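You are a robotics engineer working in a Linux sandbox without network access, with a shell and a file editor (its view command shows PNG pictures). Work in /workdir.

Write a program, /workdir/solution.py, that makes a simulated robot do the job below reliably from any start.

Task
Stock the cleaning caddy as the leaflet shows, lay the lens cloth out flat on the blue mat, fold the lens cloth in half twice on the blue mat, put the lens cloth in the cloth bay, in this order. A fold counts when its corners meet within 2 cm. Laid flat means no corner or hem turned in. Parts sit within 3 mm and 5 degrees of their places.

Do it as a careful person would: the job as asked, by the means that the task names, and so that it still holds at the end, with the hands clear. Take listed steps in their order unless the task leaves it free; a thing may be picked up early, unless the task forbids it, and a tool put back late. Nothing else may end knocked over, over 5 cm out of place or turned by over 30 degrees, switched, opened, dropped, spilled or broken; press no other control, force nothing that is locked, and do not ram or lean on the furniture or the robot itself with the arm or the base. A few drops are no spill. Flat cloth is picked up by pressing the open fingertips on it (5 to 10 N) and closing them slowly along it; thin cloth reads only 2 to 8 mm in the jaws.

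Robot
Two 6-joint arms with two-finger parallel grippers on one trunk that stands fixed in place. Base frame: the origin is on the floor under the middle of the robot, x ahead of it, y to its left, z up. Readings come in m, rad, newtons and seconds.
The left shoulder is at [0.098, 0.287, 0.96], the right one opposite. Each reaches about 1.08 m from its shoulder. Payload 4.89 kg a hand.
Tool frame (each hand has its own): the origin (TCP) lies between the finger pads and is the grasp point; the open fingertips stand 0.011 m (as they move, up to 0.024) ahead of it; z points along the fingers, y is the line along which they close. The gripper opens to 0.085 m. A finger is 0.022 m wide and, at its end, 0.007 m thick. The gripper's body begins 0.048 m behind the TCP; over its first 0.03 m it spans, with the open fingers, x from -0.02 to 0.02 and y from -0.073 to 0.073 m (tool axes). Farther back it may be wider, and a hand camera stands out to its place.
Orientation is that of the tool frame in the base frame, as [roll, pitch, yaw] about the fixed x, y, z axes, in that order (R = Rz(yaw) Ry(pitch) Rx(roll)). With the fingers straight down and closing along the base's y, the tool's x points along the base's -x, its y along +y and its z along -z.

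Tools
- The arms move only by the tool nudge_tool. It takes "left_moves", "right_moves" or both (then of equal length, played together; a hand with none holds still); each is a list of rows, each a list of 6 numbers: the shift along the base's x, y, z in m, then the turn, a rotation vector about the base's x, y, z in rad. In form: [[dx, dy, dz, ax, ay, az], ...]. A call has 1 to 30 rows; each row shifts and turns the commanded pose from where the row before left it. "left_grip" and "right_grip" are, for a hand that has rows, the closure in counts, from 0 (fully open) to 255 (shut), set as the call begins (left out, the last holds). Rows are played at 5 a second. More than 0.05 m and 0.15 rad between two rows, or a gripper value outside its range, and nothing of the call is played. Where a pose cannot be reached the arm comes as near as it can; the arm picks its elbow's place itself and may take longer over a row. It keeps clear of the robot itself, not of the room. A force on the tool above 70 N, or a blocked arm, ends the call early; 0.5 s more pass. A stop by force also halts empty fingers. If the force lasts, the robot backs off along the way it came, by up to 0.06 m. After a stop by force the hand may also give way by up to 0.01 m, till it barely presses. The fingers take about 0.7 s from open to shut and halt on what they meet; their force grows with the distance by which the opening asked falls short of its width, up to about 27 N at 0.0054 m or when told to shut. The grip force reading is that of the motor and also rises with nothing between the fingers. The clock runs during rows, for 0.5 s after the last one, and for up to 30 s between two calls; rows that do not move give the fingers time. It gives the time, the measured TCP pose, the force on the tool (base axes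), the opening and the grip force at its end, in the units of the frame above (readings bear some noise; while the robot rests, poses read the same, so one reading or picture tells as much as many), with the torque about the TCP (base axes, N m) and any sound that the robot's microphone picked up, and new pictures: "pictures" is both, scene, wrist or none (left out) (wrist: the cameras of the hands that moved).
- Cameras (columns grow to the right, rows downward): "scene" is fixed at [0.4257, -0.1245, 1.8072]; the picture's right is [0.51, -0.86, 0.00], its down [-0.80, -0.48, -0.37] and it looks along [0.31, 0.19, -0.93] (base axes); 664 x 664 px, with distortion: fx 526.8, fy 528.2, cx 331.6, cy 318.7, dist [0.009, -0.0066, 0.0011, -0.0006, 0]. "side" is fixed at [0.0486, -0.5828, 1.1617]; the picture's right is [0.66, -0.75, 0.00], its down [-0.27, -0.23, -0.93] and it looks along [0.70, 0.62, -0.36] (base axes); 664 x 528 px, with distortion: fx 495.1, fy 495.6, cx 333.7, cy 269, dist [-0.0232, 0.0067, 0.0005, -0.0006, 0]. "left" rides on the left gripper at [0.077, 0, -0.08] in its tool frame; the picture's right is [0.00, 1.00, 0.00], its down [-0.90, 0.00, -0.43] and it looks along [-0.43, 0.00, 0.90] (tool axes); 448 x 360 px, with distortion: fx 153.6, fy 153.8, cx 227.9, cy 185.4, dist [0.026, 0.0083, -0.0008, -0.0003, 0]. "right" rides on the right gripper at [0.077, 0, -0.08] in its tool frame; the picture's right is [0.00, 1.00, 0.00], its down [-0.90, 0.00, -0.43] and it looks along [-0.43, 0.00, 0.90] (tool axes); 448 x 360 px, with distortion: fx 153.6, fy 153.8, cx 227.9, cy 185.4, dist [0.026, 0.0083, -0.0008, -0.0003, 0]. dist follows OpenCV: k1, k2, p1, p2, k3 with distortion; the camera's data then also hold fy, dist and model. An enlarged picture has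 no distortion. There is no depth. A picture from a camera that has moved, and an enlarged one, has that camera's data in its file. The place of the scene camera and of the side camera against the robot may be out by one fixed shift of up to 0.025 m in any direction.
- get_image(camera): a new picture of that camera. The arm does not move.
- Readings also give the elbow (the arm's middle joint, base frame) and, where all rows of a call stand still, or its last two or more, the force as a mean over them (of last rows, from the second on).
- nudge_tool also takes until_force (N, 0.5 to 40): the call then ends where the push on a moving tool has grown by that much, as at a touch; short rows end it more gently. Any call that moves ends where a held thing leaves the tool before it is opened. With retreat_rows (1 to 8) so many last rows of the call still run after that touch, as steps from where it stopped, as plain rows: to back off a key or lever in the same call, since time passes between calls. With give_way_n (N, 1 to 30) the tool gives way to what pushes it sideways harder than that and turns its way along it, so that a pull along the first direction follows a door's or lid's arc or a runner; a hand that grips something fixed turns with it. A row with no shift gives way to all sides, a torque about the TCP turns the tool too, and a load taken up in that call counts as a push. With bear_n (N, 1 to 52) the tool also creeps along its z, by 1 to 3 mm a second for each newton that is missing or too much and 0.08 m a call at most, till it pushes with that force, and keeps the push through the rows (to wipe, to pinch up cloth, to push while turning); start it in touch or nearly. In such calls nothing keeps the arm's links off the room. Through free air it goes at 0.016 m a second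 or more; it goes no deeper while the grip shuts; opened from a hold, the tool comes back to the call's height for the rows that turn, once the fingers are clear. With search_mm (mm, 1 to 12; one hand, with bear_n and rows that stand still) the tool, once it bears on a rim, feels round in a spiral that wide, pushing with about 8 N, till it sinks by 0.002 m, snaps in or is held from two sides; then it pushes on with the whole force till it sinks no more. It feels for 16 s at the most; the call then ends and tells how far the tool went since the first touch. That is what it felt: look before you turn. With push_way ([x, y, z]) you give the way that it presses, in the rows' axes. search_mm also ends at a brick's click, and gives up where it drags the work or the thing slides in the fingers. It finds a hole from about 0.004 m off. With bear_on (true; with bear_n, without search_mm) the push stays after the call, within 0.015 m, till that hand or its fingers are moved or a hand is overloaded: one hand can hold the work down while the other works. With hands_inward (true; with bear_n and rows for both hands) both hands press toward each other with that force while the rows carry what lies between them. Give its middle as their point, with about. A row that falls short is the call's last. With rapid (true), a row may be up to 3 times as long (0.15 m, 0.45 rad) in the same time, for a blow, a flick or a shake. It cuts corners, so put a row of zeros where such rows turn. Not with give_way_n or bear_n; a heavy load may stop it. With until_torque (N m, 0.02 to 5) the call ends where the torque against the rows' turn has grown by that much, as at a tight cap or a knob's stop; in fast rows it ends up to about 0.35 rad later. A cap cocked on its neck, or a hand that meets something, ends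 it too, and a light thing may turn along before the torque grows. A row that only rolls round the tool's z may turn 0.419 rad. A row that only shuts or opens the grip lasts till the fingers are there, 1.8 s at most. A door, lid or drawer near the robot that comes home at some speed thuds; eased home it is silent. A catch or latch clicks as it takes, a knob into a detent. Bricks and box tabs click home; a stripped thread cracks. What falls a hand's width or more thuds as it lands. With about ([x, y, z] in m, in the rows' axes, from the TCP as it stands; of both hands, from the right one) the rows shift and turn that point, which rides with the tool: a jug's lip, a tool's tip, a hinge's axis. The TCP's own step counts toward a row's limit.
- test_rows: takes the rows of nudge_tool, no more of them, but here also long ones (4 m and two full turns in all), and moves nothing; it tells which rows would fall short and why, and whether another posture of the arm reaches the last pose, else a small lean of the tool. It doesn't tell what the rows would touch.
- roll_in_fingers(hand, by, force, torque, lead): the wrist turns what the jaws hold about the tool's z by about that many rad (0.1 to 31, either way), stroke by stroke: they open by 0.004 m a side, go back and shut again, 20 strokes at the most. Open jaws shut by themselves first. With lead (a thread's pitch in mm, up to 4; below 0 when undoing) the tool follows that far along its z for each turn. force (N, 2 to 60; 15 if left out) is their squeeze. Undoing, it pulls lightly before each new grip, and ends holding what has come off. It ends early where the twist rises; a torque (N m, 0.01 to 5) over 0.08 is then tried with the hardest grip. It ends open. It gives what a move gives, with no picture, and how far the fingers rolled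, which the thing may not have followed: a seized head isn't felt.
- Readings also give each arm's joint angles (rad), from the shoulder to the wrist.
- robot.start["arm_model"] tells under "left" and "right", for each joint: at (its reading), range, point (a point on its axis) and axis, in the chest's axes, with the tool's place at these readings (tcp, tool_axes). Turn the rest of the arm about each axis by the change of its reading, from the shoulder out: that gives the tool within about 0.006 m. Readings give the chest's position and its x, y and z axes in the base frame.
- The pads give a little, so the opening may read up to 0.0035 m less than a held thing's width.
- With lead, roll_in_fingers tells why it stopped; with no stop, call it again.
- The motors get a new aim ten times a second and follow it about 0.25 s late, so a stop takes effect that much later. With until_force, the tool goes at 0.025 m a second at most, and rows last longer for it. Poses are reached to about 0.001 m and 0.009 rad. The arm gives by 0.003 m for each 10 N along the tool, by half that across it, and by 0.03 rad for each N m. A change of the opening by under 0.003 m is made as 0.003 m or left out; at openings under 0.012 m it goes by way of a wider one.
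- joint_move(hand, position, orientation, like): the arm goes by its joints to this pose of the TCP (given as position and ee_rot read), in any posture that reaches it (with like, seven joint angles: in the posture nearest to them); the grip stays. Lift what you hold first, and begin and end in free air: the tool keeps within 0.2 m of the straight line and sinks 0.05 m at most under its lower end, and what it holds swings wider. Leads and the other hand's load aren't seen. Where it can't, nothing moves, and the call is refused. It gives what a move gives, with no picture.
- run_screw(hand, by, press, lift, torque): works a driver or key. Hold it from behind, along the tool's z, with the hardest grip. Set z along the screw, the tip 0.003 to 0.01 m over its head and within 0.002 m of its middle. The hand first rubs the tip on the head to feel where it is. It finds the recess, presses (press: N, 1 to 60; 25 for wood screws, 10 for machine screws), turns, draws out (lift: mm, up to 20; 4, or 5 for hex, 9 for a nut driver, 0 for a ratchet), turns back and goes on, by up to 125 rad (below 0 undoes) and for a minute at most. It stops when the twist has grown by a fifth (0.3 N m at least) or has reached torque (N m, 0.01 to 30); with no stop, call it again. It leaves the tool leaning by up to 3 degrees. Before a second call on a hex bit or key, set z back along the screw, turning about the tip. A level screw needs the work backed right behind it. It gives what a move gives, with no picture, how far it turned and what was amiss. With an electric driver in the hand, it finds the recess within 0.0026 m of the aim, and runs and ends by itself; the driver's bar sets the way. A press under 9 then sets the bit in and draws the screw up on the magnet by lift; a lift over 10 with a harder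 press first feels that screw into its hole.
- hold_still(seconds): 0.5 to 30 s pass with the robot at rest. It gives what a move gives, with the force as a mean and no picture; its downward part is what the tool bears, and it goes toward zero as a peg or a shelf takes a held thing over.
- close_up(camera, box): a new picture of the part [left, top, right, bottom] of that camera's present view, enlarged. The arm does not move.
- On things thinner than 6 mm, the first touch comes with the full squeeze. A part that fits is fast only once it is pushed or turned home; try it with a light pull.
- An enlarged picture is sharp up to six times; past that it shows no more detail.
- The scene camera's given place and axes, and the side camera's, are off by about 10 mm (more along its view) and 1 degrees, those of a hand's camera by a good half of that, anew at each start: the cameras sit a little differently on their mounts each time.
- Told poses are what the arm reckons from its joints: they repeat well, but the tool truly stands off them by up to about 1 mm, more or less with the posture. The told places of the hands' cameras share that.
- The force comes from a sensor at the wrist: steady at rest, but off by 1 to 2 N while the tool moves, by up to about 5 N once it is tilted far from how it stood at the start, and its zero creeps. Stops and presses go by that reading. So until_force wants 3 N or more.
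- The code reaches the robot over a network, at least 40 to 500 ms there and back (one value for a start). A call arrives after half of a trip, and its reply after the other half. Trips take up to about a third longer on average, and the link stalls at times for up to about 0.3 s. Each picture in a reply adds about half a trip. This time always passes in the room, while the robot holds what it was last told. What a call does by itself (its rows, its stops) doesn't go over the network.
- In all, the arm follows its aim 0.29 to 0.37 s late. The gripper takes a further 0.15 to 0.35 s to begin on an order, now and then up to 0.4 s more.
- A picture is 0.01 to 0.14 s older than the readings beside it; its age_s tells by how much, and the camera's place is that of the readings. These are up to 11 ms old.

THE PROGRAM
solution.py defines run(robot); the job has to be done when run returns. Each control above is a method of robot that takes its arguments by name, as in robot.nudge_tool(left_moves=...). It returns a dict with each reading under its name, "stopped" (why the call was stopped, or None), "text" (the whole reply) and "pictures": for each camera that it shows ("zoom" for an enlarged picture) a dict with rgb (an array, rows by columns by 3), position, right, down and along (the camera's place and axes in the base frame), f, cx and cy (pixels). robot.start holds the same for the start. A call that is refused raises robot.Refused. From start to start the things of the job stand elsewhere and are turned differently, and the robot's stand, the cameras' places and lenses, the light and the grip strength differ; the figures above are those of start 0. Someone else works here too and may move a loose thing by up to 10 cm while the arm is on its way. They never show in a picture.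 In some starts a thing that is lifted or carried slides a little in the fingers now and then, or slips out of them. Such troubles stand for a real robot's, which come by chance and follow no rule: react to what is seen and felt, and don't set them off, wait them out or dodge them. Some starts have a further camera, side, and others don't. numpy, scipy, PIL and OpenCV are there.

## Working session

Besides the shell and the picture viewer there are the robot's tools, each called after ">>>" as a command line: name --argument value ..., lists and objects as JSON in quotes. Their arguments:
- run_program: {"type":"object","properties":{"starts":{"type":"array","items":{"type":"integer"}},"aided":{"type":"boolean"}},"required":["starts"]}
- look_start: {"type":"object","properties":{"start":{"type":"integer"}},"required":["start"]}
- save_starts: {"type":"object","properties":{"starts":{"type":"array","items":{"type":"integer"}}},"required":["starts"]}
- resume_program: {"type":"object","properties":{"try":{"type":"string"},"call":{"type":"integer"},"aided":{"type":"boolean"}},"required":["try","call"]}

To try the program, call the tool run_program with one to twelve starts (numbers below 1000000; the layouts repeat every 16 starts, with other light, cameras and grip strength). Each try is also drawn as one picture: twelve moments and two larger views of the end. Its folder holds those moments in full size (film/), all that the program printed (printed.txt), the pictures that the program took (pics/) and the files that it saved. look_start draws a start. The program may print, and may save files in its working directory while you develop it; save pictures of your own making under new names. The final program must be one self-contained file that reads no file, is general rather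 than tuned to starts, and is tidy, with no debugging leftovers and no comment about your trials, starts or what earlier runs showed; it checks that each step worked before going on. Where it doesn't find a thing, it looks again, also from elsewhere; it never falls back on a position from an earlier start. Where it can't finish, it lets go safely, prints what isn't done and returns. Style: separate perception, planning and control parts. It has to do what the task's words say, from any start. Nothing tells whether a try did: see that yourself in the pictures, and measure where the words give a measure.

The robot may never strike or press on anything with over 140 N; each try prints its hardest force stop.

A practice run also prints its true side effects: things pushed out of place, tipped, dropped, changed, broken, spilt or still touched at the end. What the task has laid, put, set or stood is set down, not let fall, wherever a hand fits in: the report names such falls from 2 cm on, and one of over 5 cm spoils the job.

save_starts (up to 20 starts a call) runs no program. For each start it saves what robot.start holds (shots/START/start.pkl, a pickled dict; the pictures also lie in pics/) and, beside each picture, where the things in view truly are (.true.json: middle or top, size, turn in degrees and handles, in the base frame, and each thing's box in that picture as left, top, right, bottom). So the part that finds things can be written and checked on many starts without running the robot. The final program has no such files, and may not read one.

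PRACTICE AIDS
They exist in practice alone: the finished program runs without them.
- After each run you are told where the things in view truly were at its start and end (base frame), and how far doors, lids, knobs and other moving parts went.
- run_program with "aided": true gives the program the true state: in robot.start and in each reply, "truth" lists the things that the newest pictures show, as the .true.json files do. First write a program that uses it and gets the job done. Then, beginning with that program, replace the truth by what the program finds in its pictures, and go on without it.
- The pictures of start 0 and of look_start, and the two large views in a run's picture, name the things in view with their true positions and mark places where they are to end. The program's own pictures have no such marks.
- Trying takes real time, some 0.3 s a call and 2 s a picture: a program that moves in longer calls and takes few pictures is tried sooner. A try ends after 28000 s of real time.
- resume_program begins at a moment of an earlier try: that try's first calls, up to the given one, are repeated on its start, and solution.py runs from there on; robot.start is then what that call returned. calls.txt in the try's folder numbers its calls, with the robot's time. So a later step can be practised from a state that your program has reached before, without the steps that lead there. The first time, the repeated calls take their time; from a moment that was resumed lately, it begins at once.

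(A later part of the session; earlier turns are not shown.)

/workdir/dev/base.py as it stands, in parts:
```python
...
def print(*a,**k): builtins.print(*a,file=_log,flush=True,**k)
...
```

```bash
cd /workdir; R=$(ls -d runs/018*); cut -c1-200 $R/log.txt
```

```text
LR -0.125 0.1 0 every row is in reach
LR -0.125 0.1 0.15 every row is in reach
LR -0.125 0.1 0.3 every row is in reach
LR -0.125 0.12 0 every row is in reach
LR -0.125 0.12 0.15 every row is in reach
LR -0.125 0.12 0.3 every row is in reach
LR -0.125 0.14 0 every row is in reach
LR -0.125 0.14 0.15 every row is in reach
LR -0.125 0.14 0.3 every row is in reach
NF -0.125 0.12 0 left every row is in reach
NF -0.125 0.12 0 right left hand would fall short: row 1 (row 1: the arm would meet the other arm; short by 0.038 m and 0.0 rad; another posture of the arm reaches the last pose) right hand would fall
NF -0.125 0.12 0.3 left left hand would fall short: row 1, 2 (row 1: the arm would meet the other arm; short by 0.045 m and 0.017 rad; another posture of the arm reaches the last pose) right hand woul
NF -0.125 0.12 0.3 right every row is in reach
NF -0.125 0.12 0.5 left left hand would fall short: row 1, 2 (row 1: the arm would meet the other arm; short by 0.027 m and 0.017 rad; another posture of the arm reaches the last pose) right hand woul
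NF -0.125 0.12 0.5 right every row is in reach
NF -0.125 0.2 0 left left hand would fall short: row 1 (row 1: the arm would meet the other arm; short by 0.061 m and 0.052 rad; another posture of the arm reaches the last pose) right hand would fall
NF -0.125 0.2 0 right left hand would fall short: row 1, 2 (row 1: the arm would meet the other arm; short by 0.018 m and 0.0 rad; another posture of the arm reaches the last pose) right hand would fa
NF -0.125 0.2 0.3 left left hand would fall short: row 1 (row 1: the arm would meet the other arm; short by 0.026 m and 0.017 rad; another posture of the arm reaches the last pose) right hand would fa
NF -0.125 0.2 0.3 right every row is in reach
NF -0.125 0.2 0.5 left left hand would fall short: row 1, 2 (row 1: the arm would meet the other arm; short by 0.026 m and 0.017 rad; another posture of the arm reaches the last pose) right hand would
NF -0.125 0.2 0.5 right every row is in reach
NF -0.125 0.26 0 left left hand would fall short: row 1, 2 (row 1: the arm would meet the other arm; short by 0.087 m and 0.157 rad; no clear posture reaches the last pose from here) right hand would 
NF -0.125 0.26 0 right every row is in reach
NF -0.125 0.26 0.3 left left hand would fall short: row 1, 2 (row 1: the arm would meet the other arm; short by 0.087 m and 0.157 rad; no clear posture reaches the last pose from here) right hand woul
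NF -0.125 0.26 0.3 right every row is in reach
NF -0.125 0.26 0.5 left left hand would fall short: row 1, 2 (row 1: the arm would meet the other arm; short by 0.087 m and 0.157 rad; no clear posture reaches the last pose from here) right hand woul
NF -0.125 0.26 0.5 right every row is in reach
LR 0.025 0.1 0 every row is in reach
LR 0.025 0.1 0.15 every row is in reach
LR 0.025 0.1 0.3 every row is in reach
LR 0.025 0.12 0 every row is in reach
LR 0.025 0.12 0.15 every row is in reach
LR 0.025 0.12 0.3 every row is in reach
LR 0.025 0.14 0 every row is in reach
LR 0.025 0.14 0.15 every row is in reach
LR 0.025 0.14 0.3 every row is in reach
NF 0.025 0.12 0 left left hand would fall short: row 1 (row 1: the arm would meet the other arm; short by 0.026 m and 0.0 rad; another posture of the arm reaches the last pose) right hand would fall s
NF 0.025 0.12 0 right left hand would fall short: row 1, 2 (row 1: the arm would meet the other arm; short by 0.037 m and 0.0 rad; another posture of the arm reaches the last pose) right hand would fa
NF 0.025 0.12 0.3 left left hand would fall short: row 2 (row 2: the arm would meet the other arm; short by 0.094 m and 0.0 rad; another posture of the arm reaches the last pose) right hand would fall
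NF 0.025 0.12 0.3 right left hand would fall short: row 1, 2 (row 1: the arm would meet the other arm; short by 0.019 m and 0.017 rad; another posture of the arm reaches the last pose) right hand woul
NF 0.025 0.12 0.5 left every row is in reach
NF 0.025 0.12 0.5 right every row is in reach
NF 0.025 0.2 0 left left hand would fall short: row 1, 2 (row 1: the arm would meet the other arm; short by 0.025 m and 0.0 rad; another posture of the arm reaches the last pose) right hand would fall
NF 0.025 0.2 0 right left hand would fall short: row 1, 2 (row 1: the arm would meet the other arm; short by 0.028 m and 0.0 rad; another posture of the arm reaches the last pose) right hand would fal
NF 0.025 0.2 0.3 left every row is in reach
NF 0.025 0.2 0.3 right every row is in reach
NF 0.025 0.2 0.5 left every row is in reach
NF 0.025 0.2 0.5 right every row is in reach
NF 0.025 0.26 0 left left hand would fall short: row 2 (row 2: the arm would meet the other arm; short by 0.042 m and 0.0 rad; another posture of the arm reaches the last pose) right hand would fall s
NF 0.025 0.26 0 right left hand would fall short: row 1, 2 (row 1: the arm would meet the other arm; short by 0.021 m and 0.0 rad; another posture of the arm reaches the last pose) right hand would fa
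NF 0.025 0.26 0.3 left every row is in reach
NF 0.025 0.26 0.3 right every row is in reach
NF 0.025 0.26 0.5 left every row is in reach
NF 0.025 0.26 0.5 right every row is in reach
```

```bash
cd /workdir && python3 -c "
import pickle,cv2,numpy as np
np.set_printoptions(precision=4,suppress=True)
D=pickle.load(open('runs/008_start16/data.pkl','rb'))
for k in ('scene','z_mat','z_caddy'): print(k,{a:(b if a!='rgb' else b.shape) for a,b in D[k].items()})
for c in D['near_left'][2:]: print({a:(b if a!='rgb' else b.shape) for a,b in c.items()})
ims=[cv2.resize(pickle.load(open(f'runs/008_start{s}/data.pkl','rb'))['scene']['rgb'],(560,560),interpolation=cv2.INTER_AREA) for s in (16,19,22,24,29,31)]
cv2.imwrite('v/a.png',np.vstack([np.hstack(ims[:3]),np.hstack(ims[3:])])[:,:,::-1])
"
```

```text
scene {'position': array([ 0.4348, -0.1578,  2.1732]), 'right': array([ 0.6239, -0.7815,  0.    ]), 'down': array([-0.7527, -0.6009, -0.2691]), 'along': array([ 0.2103,  0.1679, -0.9631]), 'f': 762.6, 'cx': 331.6, 'cy': 318.7, 'fy': 764.7, 'dist': array([ 0.009 , -0.0066,  0.0011, -0.0006,  0.    ]), 'model': 'radial', 'age_s': 0.108, 'rgb': (664, 664, 3)}
z_mat {'position': array([ 0.4348, -0.1578,  2.1732]), 'right': array([ 0.6239, -0.7815,  0.    ]), 'down': array([-0.7527, -0.6009, -0.2691]), 'along': array([ 0.2103,  0.1679, -0.9631]), 'f': 1638.7, 'cx': 183.9, 'cy': 315.5, 'age_s': 0.096, 'rgb': (664, 664, 3)}
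z_caddy {'position': array([ 0.4348, -0.1578,  2.1732]), 'right': array([ 0.6239, -0.7815,  0.    ]), 'down': array([-0.7527, -0.6009, -0.2691]), 'along': array([ 0.2103,  0.1679, -0.9631]), 'f': 2155.7, 'cx': -216.0, 'cy': 82.2, 'age_s': 0.108, 'rgb': (664, 664, 3)}
{'position': array([0.6837, 0.3521, 0.9798]), 'right': array([ 0.0002,  1.    , -0.0028]), 'down': array([0.9038, 0.001 , 0.428 ]), 'along': array([ 0.428 , -0.0026, -0.9038]), 'f': 153.6, 'cx': 227.9, 'cy': 185.4, 'fy': 153.8, 'dist': array([ 0.026 ,  0.0083, -0.0008, -0.0003,  0.    ]), 'model': 'radial', 'age_s': 0.116, 'rgb': (360, 448, 3)}
{'position': array([0.6837, 0.3518, 0.9797]), 'right': array([-0.0006,  1.    , -0.0022]), 'down': array([0.9037, 0.0014, 0.4282]), 'along': array([ 0.4282, -0.0017, -0.9037]), 'f': 348.7, 'cx': 223.6, 'cy': 279.1, 'age_s': 0.1, 'rgb': (358, 448, 3)}
```

View /workdir/v/a.png

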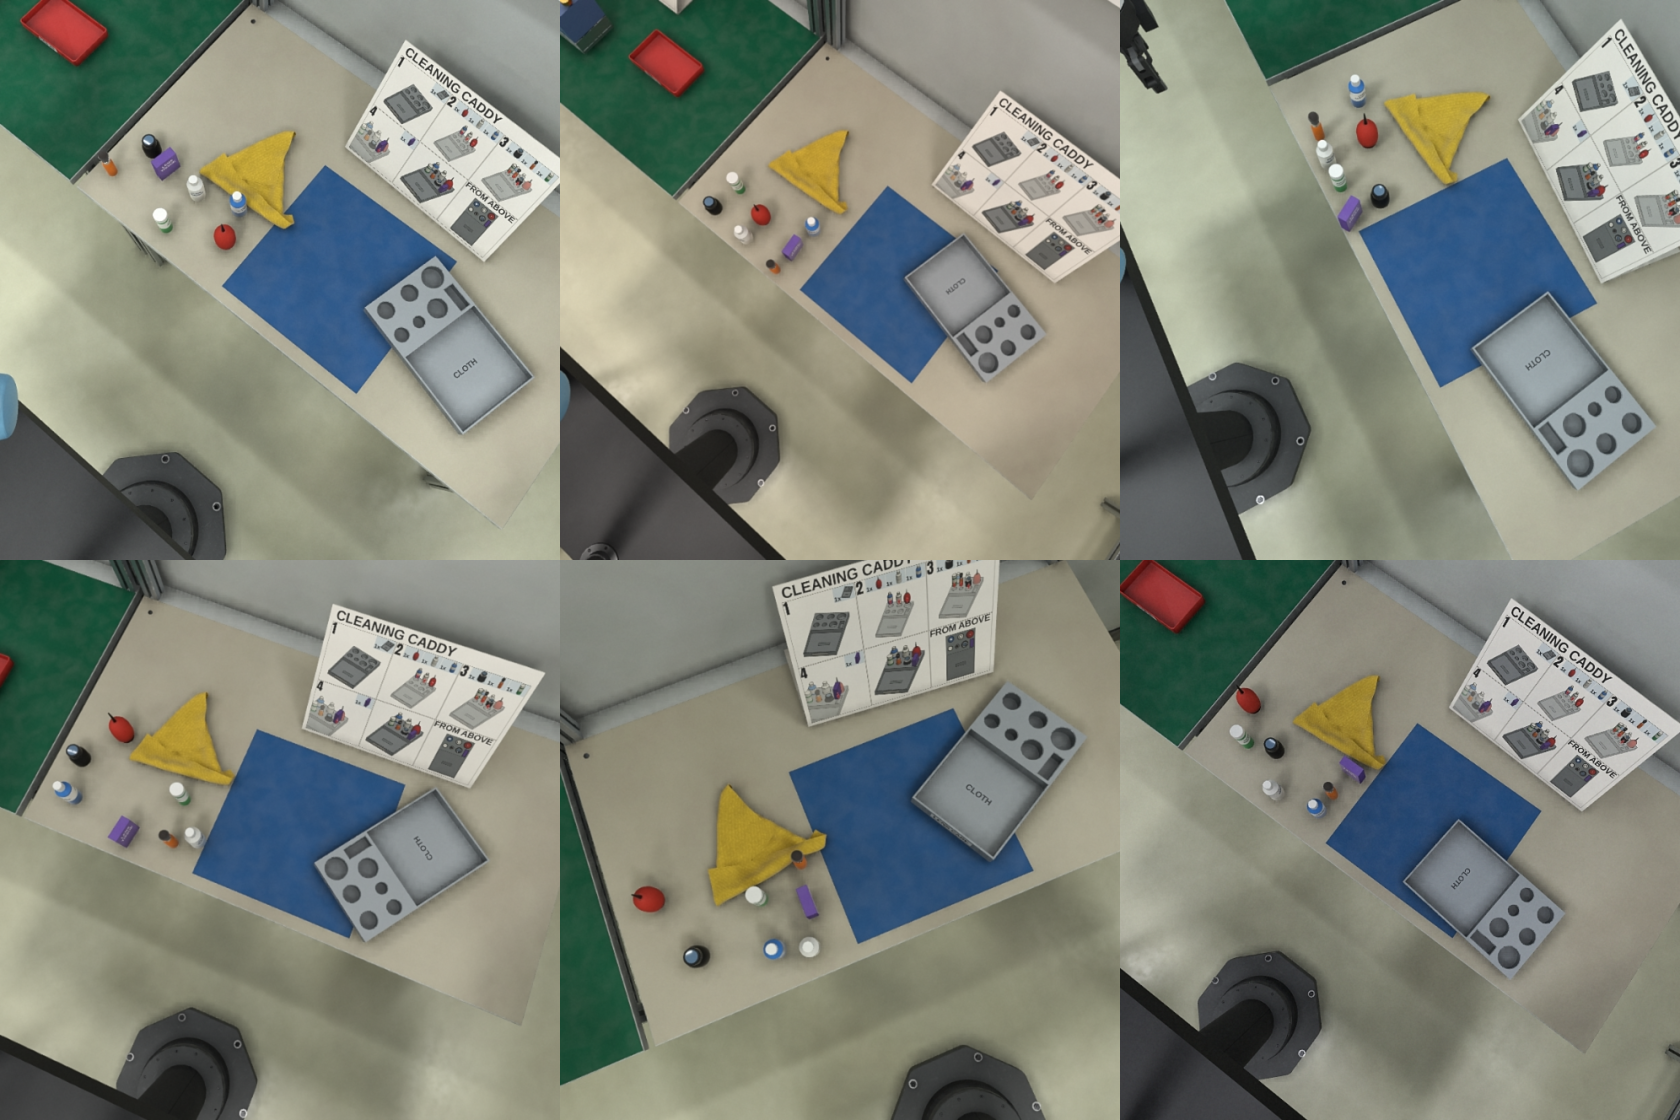

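```bash
cd /workdir; ls; ls dev runs v | head -150; cat dev/base.py
```

```text
dev
m.py
pics
runs
shots
solution.py
start0
v
dev:
base.py
e1.py
e10.py
e11.py
e12.py
e13.py
e14.py
e15.py
e2.py
e3.py
e4.py
e5.py
e6.py
e7.py
e8.py
e9.py

runs:
002_start5
003_start5
004_start14
005_start14
005_start30
006_start14
007_start14
008_start16
008_start19
008_start22
008_start24
008_start29
008_start31
009_start110
009_start126
009_start14
009_start142
009_start30
009_start46
009_start62
009_start78
009_start94
010_start14
010_start30
010_start46
010_start62
011_start46
012_start110
012_start126
012_start14
012_start30
012_start46
012_start62
012_start78
012_start94
013_start14
013_start30
013_start46
013_start62
013_start78
013_start94
014_start110
014_start126
014_start14
014_start30
014_start46
014_start62
014_start78
014_start94
015_start14
015_start30
015_start46
015_start62
015_start78
015_start94
016_start78
017_start78
018_start14

v:
1.png
2.png
3.png
a.png
b.png
sc0.png
sc1.png
sc2.png
sc3.png
t14.png
t30.png
t46.png
t62.png
t78.png
t94.png
u14.png
u30.png
u46.png
u62.png
import numpy as np, cv2, pickle, time
from scipy.spatial.transform import Rotation as Rot
np.set_printoptions(precision=4, suppress=True, linewidth=160)
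UP=np.array([0,0,1.])
def rv(v): return Rot.from_rotvec(np.asarray(v,float)).as_matrix()
def logR(R): return Rot.from_matrix(R).as_rotvec()
RD=np.diag([-1.,1,-1])
def down(yaw=0.,tilt=0.,tdir=None):
    """fingers down; yaw about z (0: closing along y, camera toward the robot); tilt: fingers point toward azimuth tdir"""
    R=rv([0,0,yaw])@RD
    if tilt:
        a=yaw if tdir is None else tdir
        R=rv(np.array([np.sin(a),-np.cos(a),0])*tilt)@R
    return R
class Bot:
    def __init__(s,robot):
        s.r=robot; s.last=dict(robot.start); s.truth={}
        s.note(robot.start)
    def note(s,r):
        for t in r.get('truth',[]) or []: s.truth[t['name']]=t
        for k,v in r.items():
            if k.startswith(('left_','right_','clock')): s.last[k]=v
        return r
    def pos(s,h): return np.array(s.last[h+'_position'],float)
    def R(s,h): return Rot.from_euler('xyz',s.last[h+'_ee_rot']).as_matrix()
    def F(s,h): return np.array(s.last[h+'_force'],float)
    def op(s,h): return s.last[h+'_opening']
    def nudge(s,**k): return s.note(s.r.nudge_tool(**k))
    def path(s,paths,step=0.045,astep=0.14,grip=None,hold=0,**kw):
        """paths: hand -> list of (p,R)"""
        n=len(next(iter(paths.values())))
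        cur={h:(s.pos(h),s.R(h)) for h in paths}; rows={h:[] for h in paths}
        for i in range(n):
            d={}
            for h in paths:
                p,R=paths[h][i]; p=cur[h][0] if p is None else np.asarray(p,float); R=cur[h][1] if R is None else R
                d[h]=(p-cur[h][0],logR(R@cur[h][1].T)); cur[h]=(p,R)
            m=max(1,max(int(np.ceil(max(np.linalg.norm(a)/step,np.linalg.norm(b)/astep))) for a,b in d.values()))
            for h in paths: rows[h]+=[list(np.r_[d[h][0],d[h][1]]/m)]*m
        for h in paths: rows[h]+=[[0]*6]*hold
        N=len(next(iter(rows.values())))
        pics=kw.pop('pictures',None)
        for a in range(0,N,30):
            k={h+'_moves':[[float(x) for x in r] for r in rows[h][a:a+30]] for h in paths}
            if grip: k.update({h+'_grip':int(g) for h,g in grip.items()})
            if pics and a+30>=N: k['pictures']=pics
            r=s.nudge(**k,**kw)
            if r['stopped']: print('stopped:',r['stopped']); break
        return r
    def go(s,h,p=None,R=None,grip=None,**kw):
        return s.path({h:[(p,R)]},grip=None if grip is None else {h:grip},**kw)
    def rel(s,h,d,**kw): return s.go(h,s.pos(h)+np.array(d),**kw)
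    def grip(s,h,g,n=1,**kw): return s.nudge(**{h+'_moves':[[0]*6]*n,h+'_grip':int(g)},**kw)
    def pic(s,c): return s.note(s.r.get_image(camera=c))['pictures'][c]
    def zoom(s,c,box): return s.note(s.r.close_up(camera=c,box=[int(b) for b in box]))['pictures']['zoom']
    def st(s,h,tag=''): print(tag,h,'t',s.last['clock'],s.pos(h),'F',s.F(h),'op',s.op(h),'ff',s.last[h+'_finger_force'])
def proj(c,P):
    P=np.atleast_2d(P)-c['position']; z=P@c['along']; x=P@c['right']/z; y=P@c['down']/z
    if 'dist' in c:
        k1,k2,p1,p2,k3=c['dist']; r2=x*x+y*y; g=1+k1*r2+k2*r2*r2+k3*r2**3
        x,y=x*g+2*p1*x*y+p2*(r2+2*x*x),y*g+p1*(r2+2*y*y)+2*p2*x*y
    return np.c_[c['f']*x+c['cx'],c.get('fy',c['f'])*y+c['cy']]
def boxat(c,P,rad):
    u=proj(c,P)[0]; r=rad*c['f']/((np.array(P)-c['position'])@c['along']); H,W=c['rgb'].shape[:2]
    r=min(r,H/2-1); x=np.clip(u[0],r,W-r); y=np.clip(u[1],r,H-r)
    return [x-r,y-r,x+r,y+r]
def counts(w): return int(np.clip(round(255*(1-w/0.085)),0,255))
import builtins
_log=open('log.txt','w')
def print(*a,**k): builtins.print(*a,file=_log,flush=True,**k)
def save(name,c): cv2.imwrite(name+'.png',c['rgb'][:,:,::-1])
def look(b,name,P,rad,cams=('scene','side')):
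    ims=[]
    for c in cams:
        z=b.zoom(c,boxat(b.r.start['pictures'][c],P,rad))['rgb']; ims.append(cv2.resize(z,(int(z.shape[1]*400/z.shape[0]),400),interpolation=cv2.INTER_AREA))
    cv2.imwrite(name+'.png',np.hstack(ims)[:,:,::-1])
def cl(b,tag=''):
    t=b.truth['lens cloth']; print(tag,'cloth',t['own_corners'],{k:v for k,v in t.items() if k not in('own_corners','corners','name')})
def pinch(b,hs,force=7,pics=None):
    """hs: hands, each a little over the cloth"""
    for h in hs:
        b.rel(h,[0,0,-0.05],step=0.005,until_force=3)
        b.nudge(**{h+'_moves':[[0]*6]*2,'bear_n':force})
        b.nudge(**{h+'_moves':[[0]*6]*1,'bear_n':force,h+'_grip':255}); b.st(h,'pinched')
SIGN={'left':1,'right':-1}
def ik(h,p,R):
    """returns (stretch of the arm 0..1+, wrist roll, sine of wrist 2)"""
    s=SIGN[h]; base=np.array([0.06,0.42*s,0.96]); w2=np.asarray(p)-0.242*R[:,2]-base
    r=np.hypot(*w2[:2]); a=np.arctan2(w2[1],w2[0])+s*np.arcsin(min(1,0.134/r))
    u=np.array([np.cos(a),np.sin(a),0]); n=np.array([-u[1],u[0],0])
    a5=np.cross(R[:,2],n); sn=np.linalg.norm(a5); a5/=sn
    w1=w2-0.1*a5
    roll=np.arctan2(np.cross(-a5,R[:,0])@R[:,2],-a5@R[:,0])
    return np.hypot(w1@u,w1[2])/0.817, roll, sn
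def radial(h,p):
    d=np.asarray(p)[:2]-[0.06,0.42*SIGN[h]]; return np.arctan2(d[1],d[0])+SIGN[h]*np.arcsin(0.134/np.linalg.norm(d))
def own(b): return np.array(b.truth['lens cloth']['own_corners'])
import os
def variant(): return int(os.getcwd().split('start')[-1].split('_')[0])//16
def park(b): b.path({'left':[([0.42,0.5,1.05],down(0))],'right':[([0.42,-0.5,1.05],down(0))]})
def top(b,name,P=None,rad=0.27):
    P=b.truth['blue mat']['top'] if P is None else P
    z=b.zoom('scene',boxat(b.r.start['pictures']['scene'],P,rad)); cl(b,name)
    for i,u in enumerate(proj(z,own(b))): cv2.circle(z['rgb'],(int(u[0]),int(u[1])),3,(255,0,0),1)
    a=np.arctan2(z['right'][0],-z['right'][1]); H=z['rgb'].shape[0]
    cv2.imwrite(name+'.png',cv2.warpAffine(z['rgb'],cv2.getRotationMatrix2D((H/2,H/2),np.degrees(a),1),(H,H))[:,:,::-1])
def refresh(b): b.zoom('scene',[0,0,664,664])
def hangB(b):
    A=own(b)[0]; P=A+[-0.02,-0.025,0]
    b.path({'right':[([0.55,-0.35,1.0],None)],'left':[([P[0],P[1],0.92],down(-0.8))]},grip={'left':counts(0.05)})
    b.go('left',[P[0],P[1],0.785]); pinch(b,['left'])
    H=np.array([0.75,0.0,1.22])
    b.path({'left':[([0.87,0.3,1.0],down(-0.3,0.4)),(H,down(radial('left',H),1.0))]},step=0.035,hold=5); refresh(b)
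    C=own(b); T=C[np.argmin(C[:,2])]; R=down(radial('right',T),1.5)
    b.go('right',T+[0,0,0.015]-0.10*R[:,2],R,grip=0,pictures='wrist'); T=own(b)[np.argmin(C[:,2])]
    b.go('right',T+[0,0,0.015]+0.003*R[:,2],R,step=0.03); b.grip('right',255); b.st('right')
    b.path({'left':[([0.75,0.1,1.15],None)],'right':[([0.75,-0.05,1.12],None)]},step=0.03)
    b.grip('left',0); b.path({'left':[([0.62,0.35,1.15],None)],'right':[([0.75,-0.05,1.22],None)]},step=0.04,hold=3); refresh(b); cl(b,'hang')
def fit(h,p,yaw,t0=0.0,lim=0.975):
    for t in np.arange(t0,1.5,0.03):
        R=down(yaw,t,radial(h,p))
        if ik(h,p,R)[0]<lim: break
    return R
def wrap(a,half=np.pi): return (a+half)%(2*half)-half
def pinch_at(b,h,P,close_az,w=0.05,force=7,z=0.742):
    """close_az: azimuth of the closing line"""
    yaw=radial(h,P)+wrap(close_az-np.pi/2-radial(h,P),np.pi/2)
    p=np.array([P[0],P[1],z+0.035]); R=fit(h,p,yaw)
    tilt=np.arccos(-R[2,2])
    if tilt>0.02: R=down(radial(h,P),tilt); yaw=radial(h,P)
    tip=np.array([P[0],P[1],z]); p=tip-0.023*R[:,2]+[0,0,0.011*np.sin(tilt)]
    b.path({h:[(p+[0,0,0.10],R),(p+[0,0,0.014],R)]},grip={h:counts(w)})
    b.rel(h,[0,0,-0.03],step=0.005,until_force=3)
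    b.nudge(**{h+'_moves':[[0]*6]*2,'bear_n':force,h+'_grip':255,'push_way':[0,0,-1]}); b.st(h,'pinched tilt %.2f'%tilt)
    return yaw
def liftlay(b,yaws,sep,c,xe=0.66,x0=0.99):
    """yaws: the hands' yaws that put the held line along y"""
    def both(x,z,w): return {h:[(np.array([x,c+SIGN[h]*w/2,z]),fit(h,[x,c+SIGN[h]*w/2,z],yaws[h]))] for h in SIGN}
    b.path({h:[(b.pos(h)+[0,0,0.12],fit(h,b.pos(h)+[0,0,0.12],yaws[h]))] for h in SIGN},step=0.03)
    b.path(both(0.85,1.10,sep),step=0.035,hold=2); refresh(b); cl(b,'lifted'); b.st('left'); b.st('right')
    P={h:[] for h in SIGN}
    for x,z in [(x0,1.08),(x0,1.04)]+[(x0+(xe-x0)*k,1.04+(0.769-1.04)*min(1,k*1.05)) for k in np.linspace(0.1,1,10)]:
        for h,v in both(x,z,sep).items(): P[h]+=v
    b.path(P,step=0.03)
    b.path({h:[(None,None)] for h in SIGN},grip={h:counts(0.04) for h in SIGN},hold=2)
    b.path({h:[(b.pos(h)+[0,0,0.1],None)] for h in SIGN})
TIP=0.023
def unit(v): v=np.asarray(v,float); return v/np.linalg.norm(v)
def az(v): return np.arctan2(v[1],v[0])
def tp(h,tip,yaw,t0=0.0,lim=0.975):
    """pose with the shut fingertips at tip"""
    tip=np.asarray(tip,float)
    for t in np.arange(t0,1.5,0.02):
        R=down(yaw,t,radial(h,tip)); p=tip-TIP*R[:,2]
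        if ik(h,p,R)[0]<lim: break
    return p,R
def tip(b,h): return b.pos(h)+TIP*b.R(h)[:,2]
def yawfor(h,P,close_az): return radial(h,P)+wrap(close_az-np.pi/2-radial(h,P),np.pi/2)
def both(b,rows=1,**k): return b.nudge(left_moves=[[0]*6]*rows,right_moves=[[0]*6]*rows,**k)
def ff(b,h): return b.last[h+'_finger_force']
def pinch2(b,G,w,force=7,z=0.743):
    """G: hand -> (xy, yaw)"""
    b.path({h:[tp(h,[*P[:2],z+0.08],y),tp(h,[*P[:2],z+0.008],y)] for h,(P,y) in G.items()},grip={h:counts(w) for h in G})
    k={h+'_moves':[[0]*6]*2 for h in G}
    b.nudge(**k,bear_n=force,push_way=[0,0,-1])
    b.nudge(**k,bear_n=force,push_way=[0,0,-1],**{h+'_grip':255 for h in G})
    for h in G: b.st(h,'pinched')
def taut(b,most=0.30,F=4):
    d=tip(b,'left')-tip(b,'right'); u=unit(d); n=int(min(30,(most-np.linalg.norm(d))/0.003))
    if n>0: b.nudge(left_moves=[[*(u*0.0015),0,0,0]]*n,right_moves=[[*(-u*0.0015),0,0,0]]*n,until_force=F)
    s=np.linalg.norm(tip(b,'left')-tip(b,'right')); print('taut',s,b.F('left'),b.F('right')); return s
def carry(b,yaws,sep,c,xz,**k):
    return b.path({h:[tp(h,[x,c+SIGN[h]*sep/2,z],yaws[h]) for x,z in xz] for h in SIGN},**k)
def side(b,name,P=None,rad=0.25):
    if 'side' in b.r.start['pictures']:
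        P=(tip(b,'left')+tip(b,'right'))/2 if P is None else P
        save(name,b.zoom('side',boxat(b.r.start['pictures']['side'],P,rad)))
def round1(b,M,v=0):
    c=M[1]
    A,B=own(b)[:2]; P=A+np.array([-0.707,-0.707,0])*0.011
    b.path({'right':[([0.6,-0.2,1.0],None)],'left':[([P[0],P[1],0.92],down(0.785))]},grip={'left':counts(0.055)})
    b.go('left',[P[0],P[1],0.772],step=0.03)
    for w in (0.035,0.015,0): b.grip('left',counts(w))
    b.st('left')
    yr=pinch_at(b,'right',B+[-0.015,-0.005,0],np.pi/2+0.7,w=0.05,z=0.74); yaws={'left':0.785,'right':yr}
    b.path({h:[tp(h,tip(b,h)+[0,0,0.15],yaws[h])] for h in SIGN},step=0.03)
    carry(b,yaws,0.20,c,[(0.78,1.08),(M[0]-0.28,1.08)],step=0.035); sep=taut(b)-0.006
    side(b,'s1'); xe=M[0]+0.13
    carry(b,yaws,sep,c,[(M[0]-0.28,0.86),(M[0]-0.15,0.80),(xe,0.765),(xe,0.75)],step=0.03)
    both(b,2,left_grip=counts(0.04),right_grip=counts(0.04))
    b.path({h:[tp(h,tip(b,h)+[0.01,0,0.1],yaws[h])] for h in SIGN})
ZC=0.7445
def short(w): return 0.011*(w/0.085)**2.7
def tp(h,tip,yaw,t0=0.0,lim=0.975,level=False):
    """pose with the shut fingertips at tip; level: lean about the closing line only"""
    tip=np.asarray(tip,float); a=radial(h,tip)
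    if level: a=a+wrap(yaw-a,np.pi/2)
    for t in np.arange(t0,1.5,0.02):
        R=down(yaw,t,a); p=tip-TIP*R[:,2]
        if ik(h,p,R)[0]<lim: break
    return p,R
def low(h,P,yaw,z):
    p,R=tp(h,[P[0],P[1],z],yaw,level=True); return p+[0,0,0.011*np.hypot(*R[:2,2])],R
DN=[0,0,-1]
def rows(b,d,n,**k): return b.nudge(**{h+'_moves':[[*(np.asarray(d[h],float)/n),0,0,0]]*n for h in d},**k)
def pinch2(b,G,w,force=7,slack=None):
    """G: hand -> (xy, yaw)"""
    b.path({h:[low(h,P,y,ZC+0.07),low(h,P,y,ZC+0.003-short(w))] for h,(P,y) in G.items()},grip={h:counts(w) for h in G})
    O={h:np.zeros(3) for h in G}
    rows(b,O,5,bear_n=force,push_way=DN); f=[b.F(h)[2] for h in G]
    if slack: rows(b,slack,3,bear_n=force,push_way=DN)
    t=b.last['clock']; rows(b,O,2,bear_n=force,push_way=DN,**{h+'_grip':255 for h in G})
    print('pinched',np.array(f),'%.1f'%(b.last['clock']-t),[(b.op(h),ff(b,h)) for h in G],'tilt',np.array([np.arccos(-b.R(h)[2,2]) for h in G]))
def grabAB(b):
    A,B=own(b)[:2]; P=A+np.array([-0.707,-0.707,0])*0.011
    b.path({'right':[([0.6,-0.2,1.0],None)],'left':[([P[0],P[1],0.92],down(0.785))]},grip={'left':counts(0.055)})
    b.go('left',[P[0],P[1],0.772],step=0.03)
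    for w in (0.035,0.015,0): b.grip('left',counts(w))
    b.st('left')
    yr=pinch_at(b,'right',B+[-0.015,-0.005,0],np.pi/2+0.7,w=0.05,z=0.74); yaws={'left':0.785,'right':yr}
    b.path({h:[tp(h,tip(b,h)+[0,0,0.15],yaws[h])] for h in SIGN},step=0.03)
    return yaws,0.20
def grabend(b,s,style,w,m=0.010,m2=0.011):
    """s=+1: far corners"""
    C=own(b); K=C[np.argsort(-s*C[:,0])[:2]]; K=K[np.argsort(-K[:,1])]; G={}; out={}; slack={}
    e0=unit((K[1]-K[0])*[1,1,0]); n=-s*np.cross(UP,e0)
    for h,p in zip(('left','right'),K):
        e=e0*SIGN[h]; d=unit(e+n); a=w/2+m
        P,cz,o={'par':(p+n*a+e*m2,az(n),-n),'perp':(p+e*a+n*m2,az(e),-e),'diag':(p+d*(w/2+m+0.011),az(d)+np.pi/2,-d*0),'tip':(p+d*(a+0.008),az(d),-d)}[style]
        y=yawfor(h,P,cz)
        if style=='par': y=-SIGN[h]*np.pi/2+wrap(y-np.pi/2,np.pi/2)
        G[h]=(P,y); out[h]=o*w/2; slack[h]=e*abs(e@[np.cos(cz),np.sin(cz),0])*w/2
    pinch2(b,G,w,slack=None if style=='par' else slack)
    turn=wrap(az(tip(b,'left')-tip(b,'right'))-np.pi/2); yaws={h:G[h][1]-turn for h in G}
    sep=np.linalg.norm(tip(b,'left')-tip(b,'right'))-0.004
    b.path({h:[tp(h,tip(b,h)+[0,0,0.06],G[h][1])] for h in SIGN},step=0.03)
    return yaws,sep,{h:rv([0,0,-turn])@out[h] for h in out}
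def lay(b,M,s,yaws,sep,tag,w=0.04,out=None,xe=None,shake=0):
    """s=+1: forward"""
    c=M[1]; xe=M[0]-0.025+s*0.125 if xe is None else xe; x0=xe-s*0.32
    carry(b,yaws,sep,c,[(M[0]-0.03,1.08)],step=0.035); sep=taut(b)-0.006
    for i in range(shake): b.nudge(**{h+'_moves':[[0.05,0,0,0,0,0],[-0.1,0,0,0,0,0],[0.1,0,0,0,0,0],[-0.05,0,0,0,0,0]] for h in SIGN},rapid=True)
    side(b,'s'+tag,(tip(b,'left')+tip(b,'right'))/2-[0,0,0.15])
    carry(b,yaws,sep,c,[(x0,1.07),(x0+s*0.03,1.01),(xe-s*0.07,0.785),(xe,0.757)],step=0.03)
    b.path({h:[low(h,[xe,c+SIGN[h]*sep/2],yaws[h],ZC+0.002)] for h in SIGN}); O={h:np.zeros(3) for h in SIGN}
    g=dict(left_grip=counts(w),right_grip=counts(w))
    if out:
        rows(b,O,4,bear_n=5,push_way=DN); rows(b,O,4,bear_n=5,push_way=DN,**g)
        rows(b,out,4,bear_n=4,push_way=DN)
    else: rows(b,O,2,**g)
    b.path({h:[tp(h,tip(b,h)+[0,0,0.1],yaws[h])] for h in SIGN})
    park(b); top(b,'top'+tag)
def wz(b,name,h='left'): save(name,b.zoom(h,[148,165,308,293]))
def grabpar(b,s,w,m,m2=0.011,tag=''):
    for k in range(3):
        C=own(b); K=C[np.argsort(-s*C[:,0])[:2]]; K=K[np.argsort(-K[:,1])]; G={}
        e0=unit((K[1]-K[0])*[1,1,0]); n=-s*np.cross(UP,e0)
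        for h,p in zip(('left','right'),K): G[h]=(p+n*(w/2+m)+e0*SIGN[h]*m2,-SIGN[h]*np.pi/2+wrap(az(n),np.pi/2))
        pinch2(b,G,w); wz(b,tag+'a')
        b.path({h:[tp(h,tip(b,h)+[0,0,0.02],G[h][1])] for h in SIGN},step=0.02)
        if min(b.op(h) for h in G)>0.0012: break
        print('retry',[(b.op(h),ff(b,h)) for h in G]); both(b,2,left_grip=counts(w),right_grip=counts(w)); b.path({h:[(b.pos(h)+[0,0,0.1],None)] for h in SIGN},pictures='wrist'); m+=0.004; m2+=0.003
    turn=wrap(az(tip(b,'left')-tip(b,'right'))-np.pi/2); yaws={h:G[h][1]-turn for h in G}
    return yaws,np.linalg.norm(tip(b,'left')-tip(b,'right'))-0.004
def laypar(b,M,s,yaws,sep,tag,w=0.04,back=0.0,tilt=0.0,drag=0.02,force=4):
    c=M[1]+0.02; xe=M[0]-0.035+s*0.115; x0=xe-s*0.32
    carry(b,yaws,sep,c,[(tip(b,'left')[0],0.85),(M[0]-0.03,1.07)],step=0.035); sep=taut(b)-0.006; wz(b,tag+'b')
    carry(b,yaws,sep,c,[(x0,1.06),(x0+s*0.03,1.00),(xe-s*0.05,0.785),(xe+s*back,0.768)],step=0.03); wz(b,tag+'c')
    O={h:np.zeros(3) for h in SIGN}; T={h:np.array([xe,c+SIGN[h]*sep/2,ZC+0.001]) for h in SIGN}
    b.path({h:[tp(h,T[h],yaws[h])] for h in SIGN},step=0.008)
    if tilt: b.path({h:[(T[h]+[0,0,0.007*tilt]-TIP*down(yaws[h],tilt,np.pi*(s>0))[:,2],down(yaws[h],tilt,np.pi*(s>0)))] for h in SIGN},astep=0.08)
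    rows(b,O,4,bear_n=force,push_way=DN); wz(b,tag+'d')
    rows(b,O,5,bear_n=force,push_way=DN,left_grip=counts(w),right_grip=counts(w)); wz(b,tag+'e')
    if drag: rows(b,{h:[s*drag,0,0] for h in SIGN},4,bear_n=force,push_way=DN)
    b.path({h:[(b.pos(h)+[0,0,0.03],None)] for h in SIGN}); wz(b,tag+'f')
    b.path({h:[(b.pos(h)+[0,0,0.08],None)] for h in SIGN})
    park(b); top(b,'top'+tag); C=own(b); print('sides',np.linalg.norm(C-np.roll(C,1,0),axis=1))
def lean(h,T,yaw,tilt,d):
    """shut tips at T, hand leaning toward d"""
    R=down(yaw,tilt,az(-np.asarray(d))); return np.asarray(T)-TIP*R[:,2],R
def line(b,yaws,sep,a,pts,**k):
    """hands on a line of azimuth a (right -> left) through the middles pts"""
    u=np.array([np.cos(a),np.sin(a),0])
    return b.path({h:[tp(h,np.array(p)+SIGN[h]*u*sep/2,yaws[h]) for p in pts] for h in SIGN},**k)
def turnto(b,yaws,sep,a1,mid):
    a0=az(tip(b,'left')-tip(b,'right')); m0=(tip(b,'left')+tip(b,'right'))/2; da=wrap(a1-a0); n=max(1,int(abs(da)/0.13)+1); P={h:[] for h in SIGN}
    for k in np.arange(1,n+1)/n:
        u=np.array([np.cos(a0+k*da),np.sin(a0+k*da),0])
        for h in SIGN: P[h].append(tp(h,m0+(np.array(mid)-m0)*k+SIGN[h]*u*sep/2,yaws[h]+k*da))
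    b.path(P,step=0.03); return {h:yaws[h]+da for h in SIGN}
def fold(b,PL,PR,yaws,a,end,d,L,tag,w=0.04,tilt=0.3,zr=0.008):
    """pinch at PL, PR; lay along d with the crease's middle at end"""
    pinch2(b,{'left':(PL,yaws['left']),'right':(PR,yaws['right'])},w); wz(b,tag+'a')
    m=(tip(b,'left')+tip(b,'right'))/2; sep=np.linalg.norm(tip(b,'left')-tip(b,'right'))-0.003; a0=az(tip(b,'left')-tip(b,'right'))
    H=0.742+L+0.015; line(b,yaws,sep,a0,[[m[0],m[1],H]],step=0.02); print('lifted',[(b.op(h),ff(b,h)) for h in SIGN]); sep=taut(b,sep+0.03)-0.005
    d=np.array(d,float); E=np.array([end[0],end[1],0.742]); S=E-d*(L+0.03)
    yaws=turnto(b,yaws,sep,a,[S[0],S[1],H]); side(b,tag+'s',S+[0,0,0.08],0.15); refresh(b); cl(b,'hang')
    line(b,yaws,sep,a,[S+d*0.03+UP*(L-0.035),E-d*0.035+UP*0.03],step=0.02)
    u=np.array([np.cos(a),np.sin(a),0])
    b.path({h:[lean(h,E+SIGN[h]*u*sep/2+UP*(zr+0.007*tilt),yaws[h],tilt,d)] for h in SIGN},step=0.012,astep=0.08); wz(b,tag+'d')
    both(b,2,left_grip=counts(0.03),right_grip=counts(0.03)); wz(b,tag+'e')
    b.path({h:[(b.pos(h)+d*0.02+UP*0.02,None),(b.pos(h)+d*0.02+UP*0.1,None)] for h in SIGN},step=0.02)
_pinch2=pinch2
def pinch2(b,G,w,force=7,slack=None):
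    _pinch2(b,G,w,force,slack)
    for k in range(3):
        bad={h:G[h] for h in G if b.op(h)<0.0016}
        if not bad: return
        w+=0.008; O={h:np.zeros(3) for h in bad}
        b.path({h:[(b.pos(h)+[0,0,0.008],None)] for h in bad}); rows(b,O,2,**{h+'_grip':counts(w) for h in bad})
        b.path({h:[low(h,P,y,ZC+0.003-short(w))] for h,(P,y) in bad.items()})
        rows(b,O,5,bear_n=force+2,push_way=DN); rows(b,O,2,bear_n=force+2,push_way=DN,**{h+'_grip':255 for h in bad})
        print('again',[(h,b.op(h),ff(b,h)) for h in bad])
```

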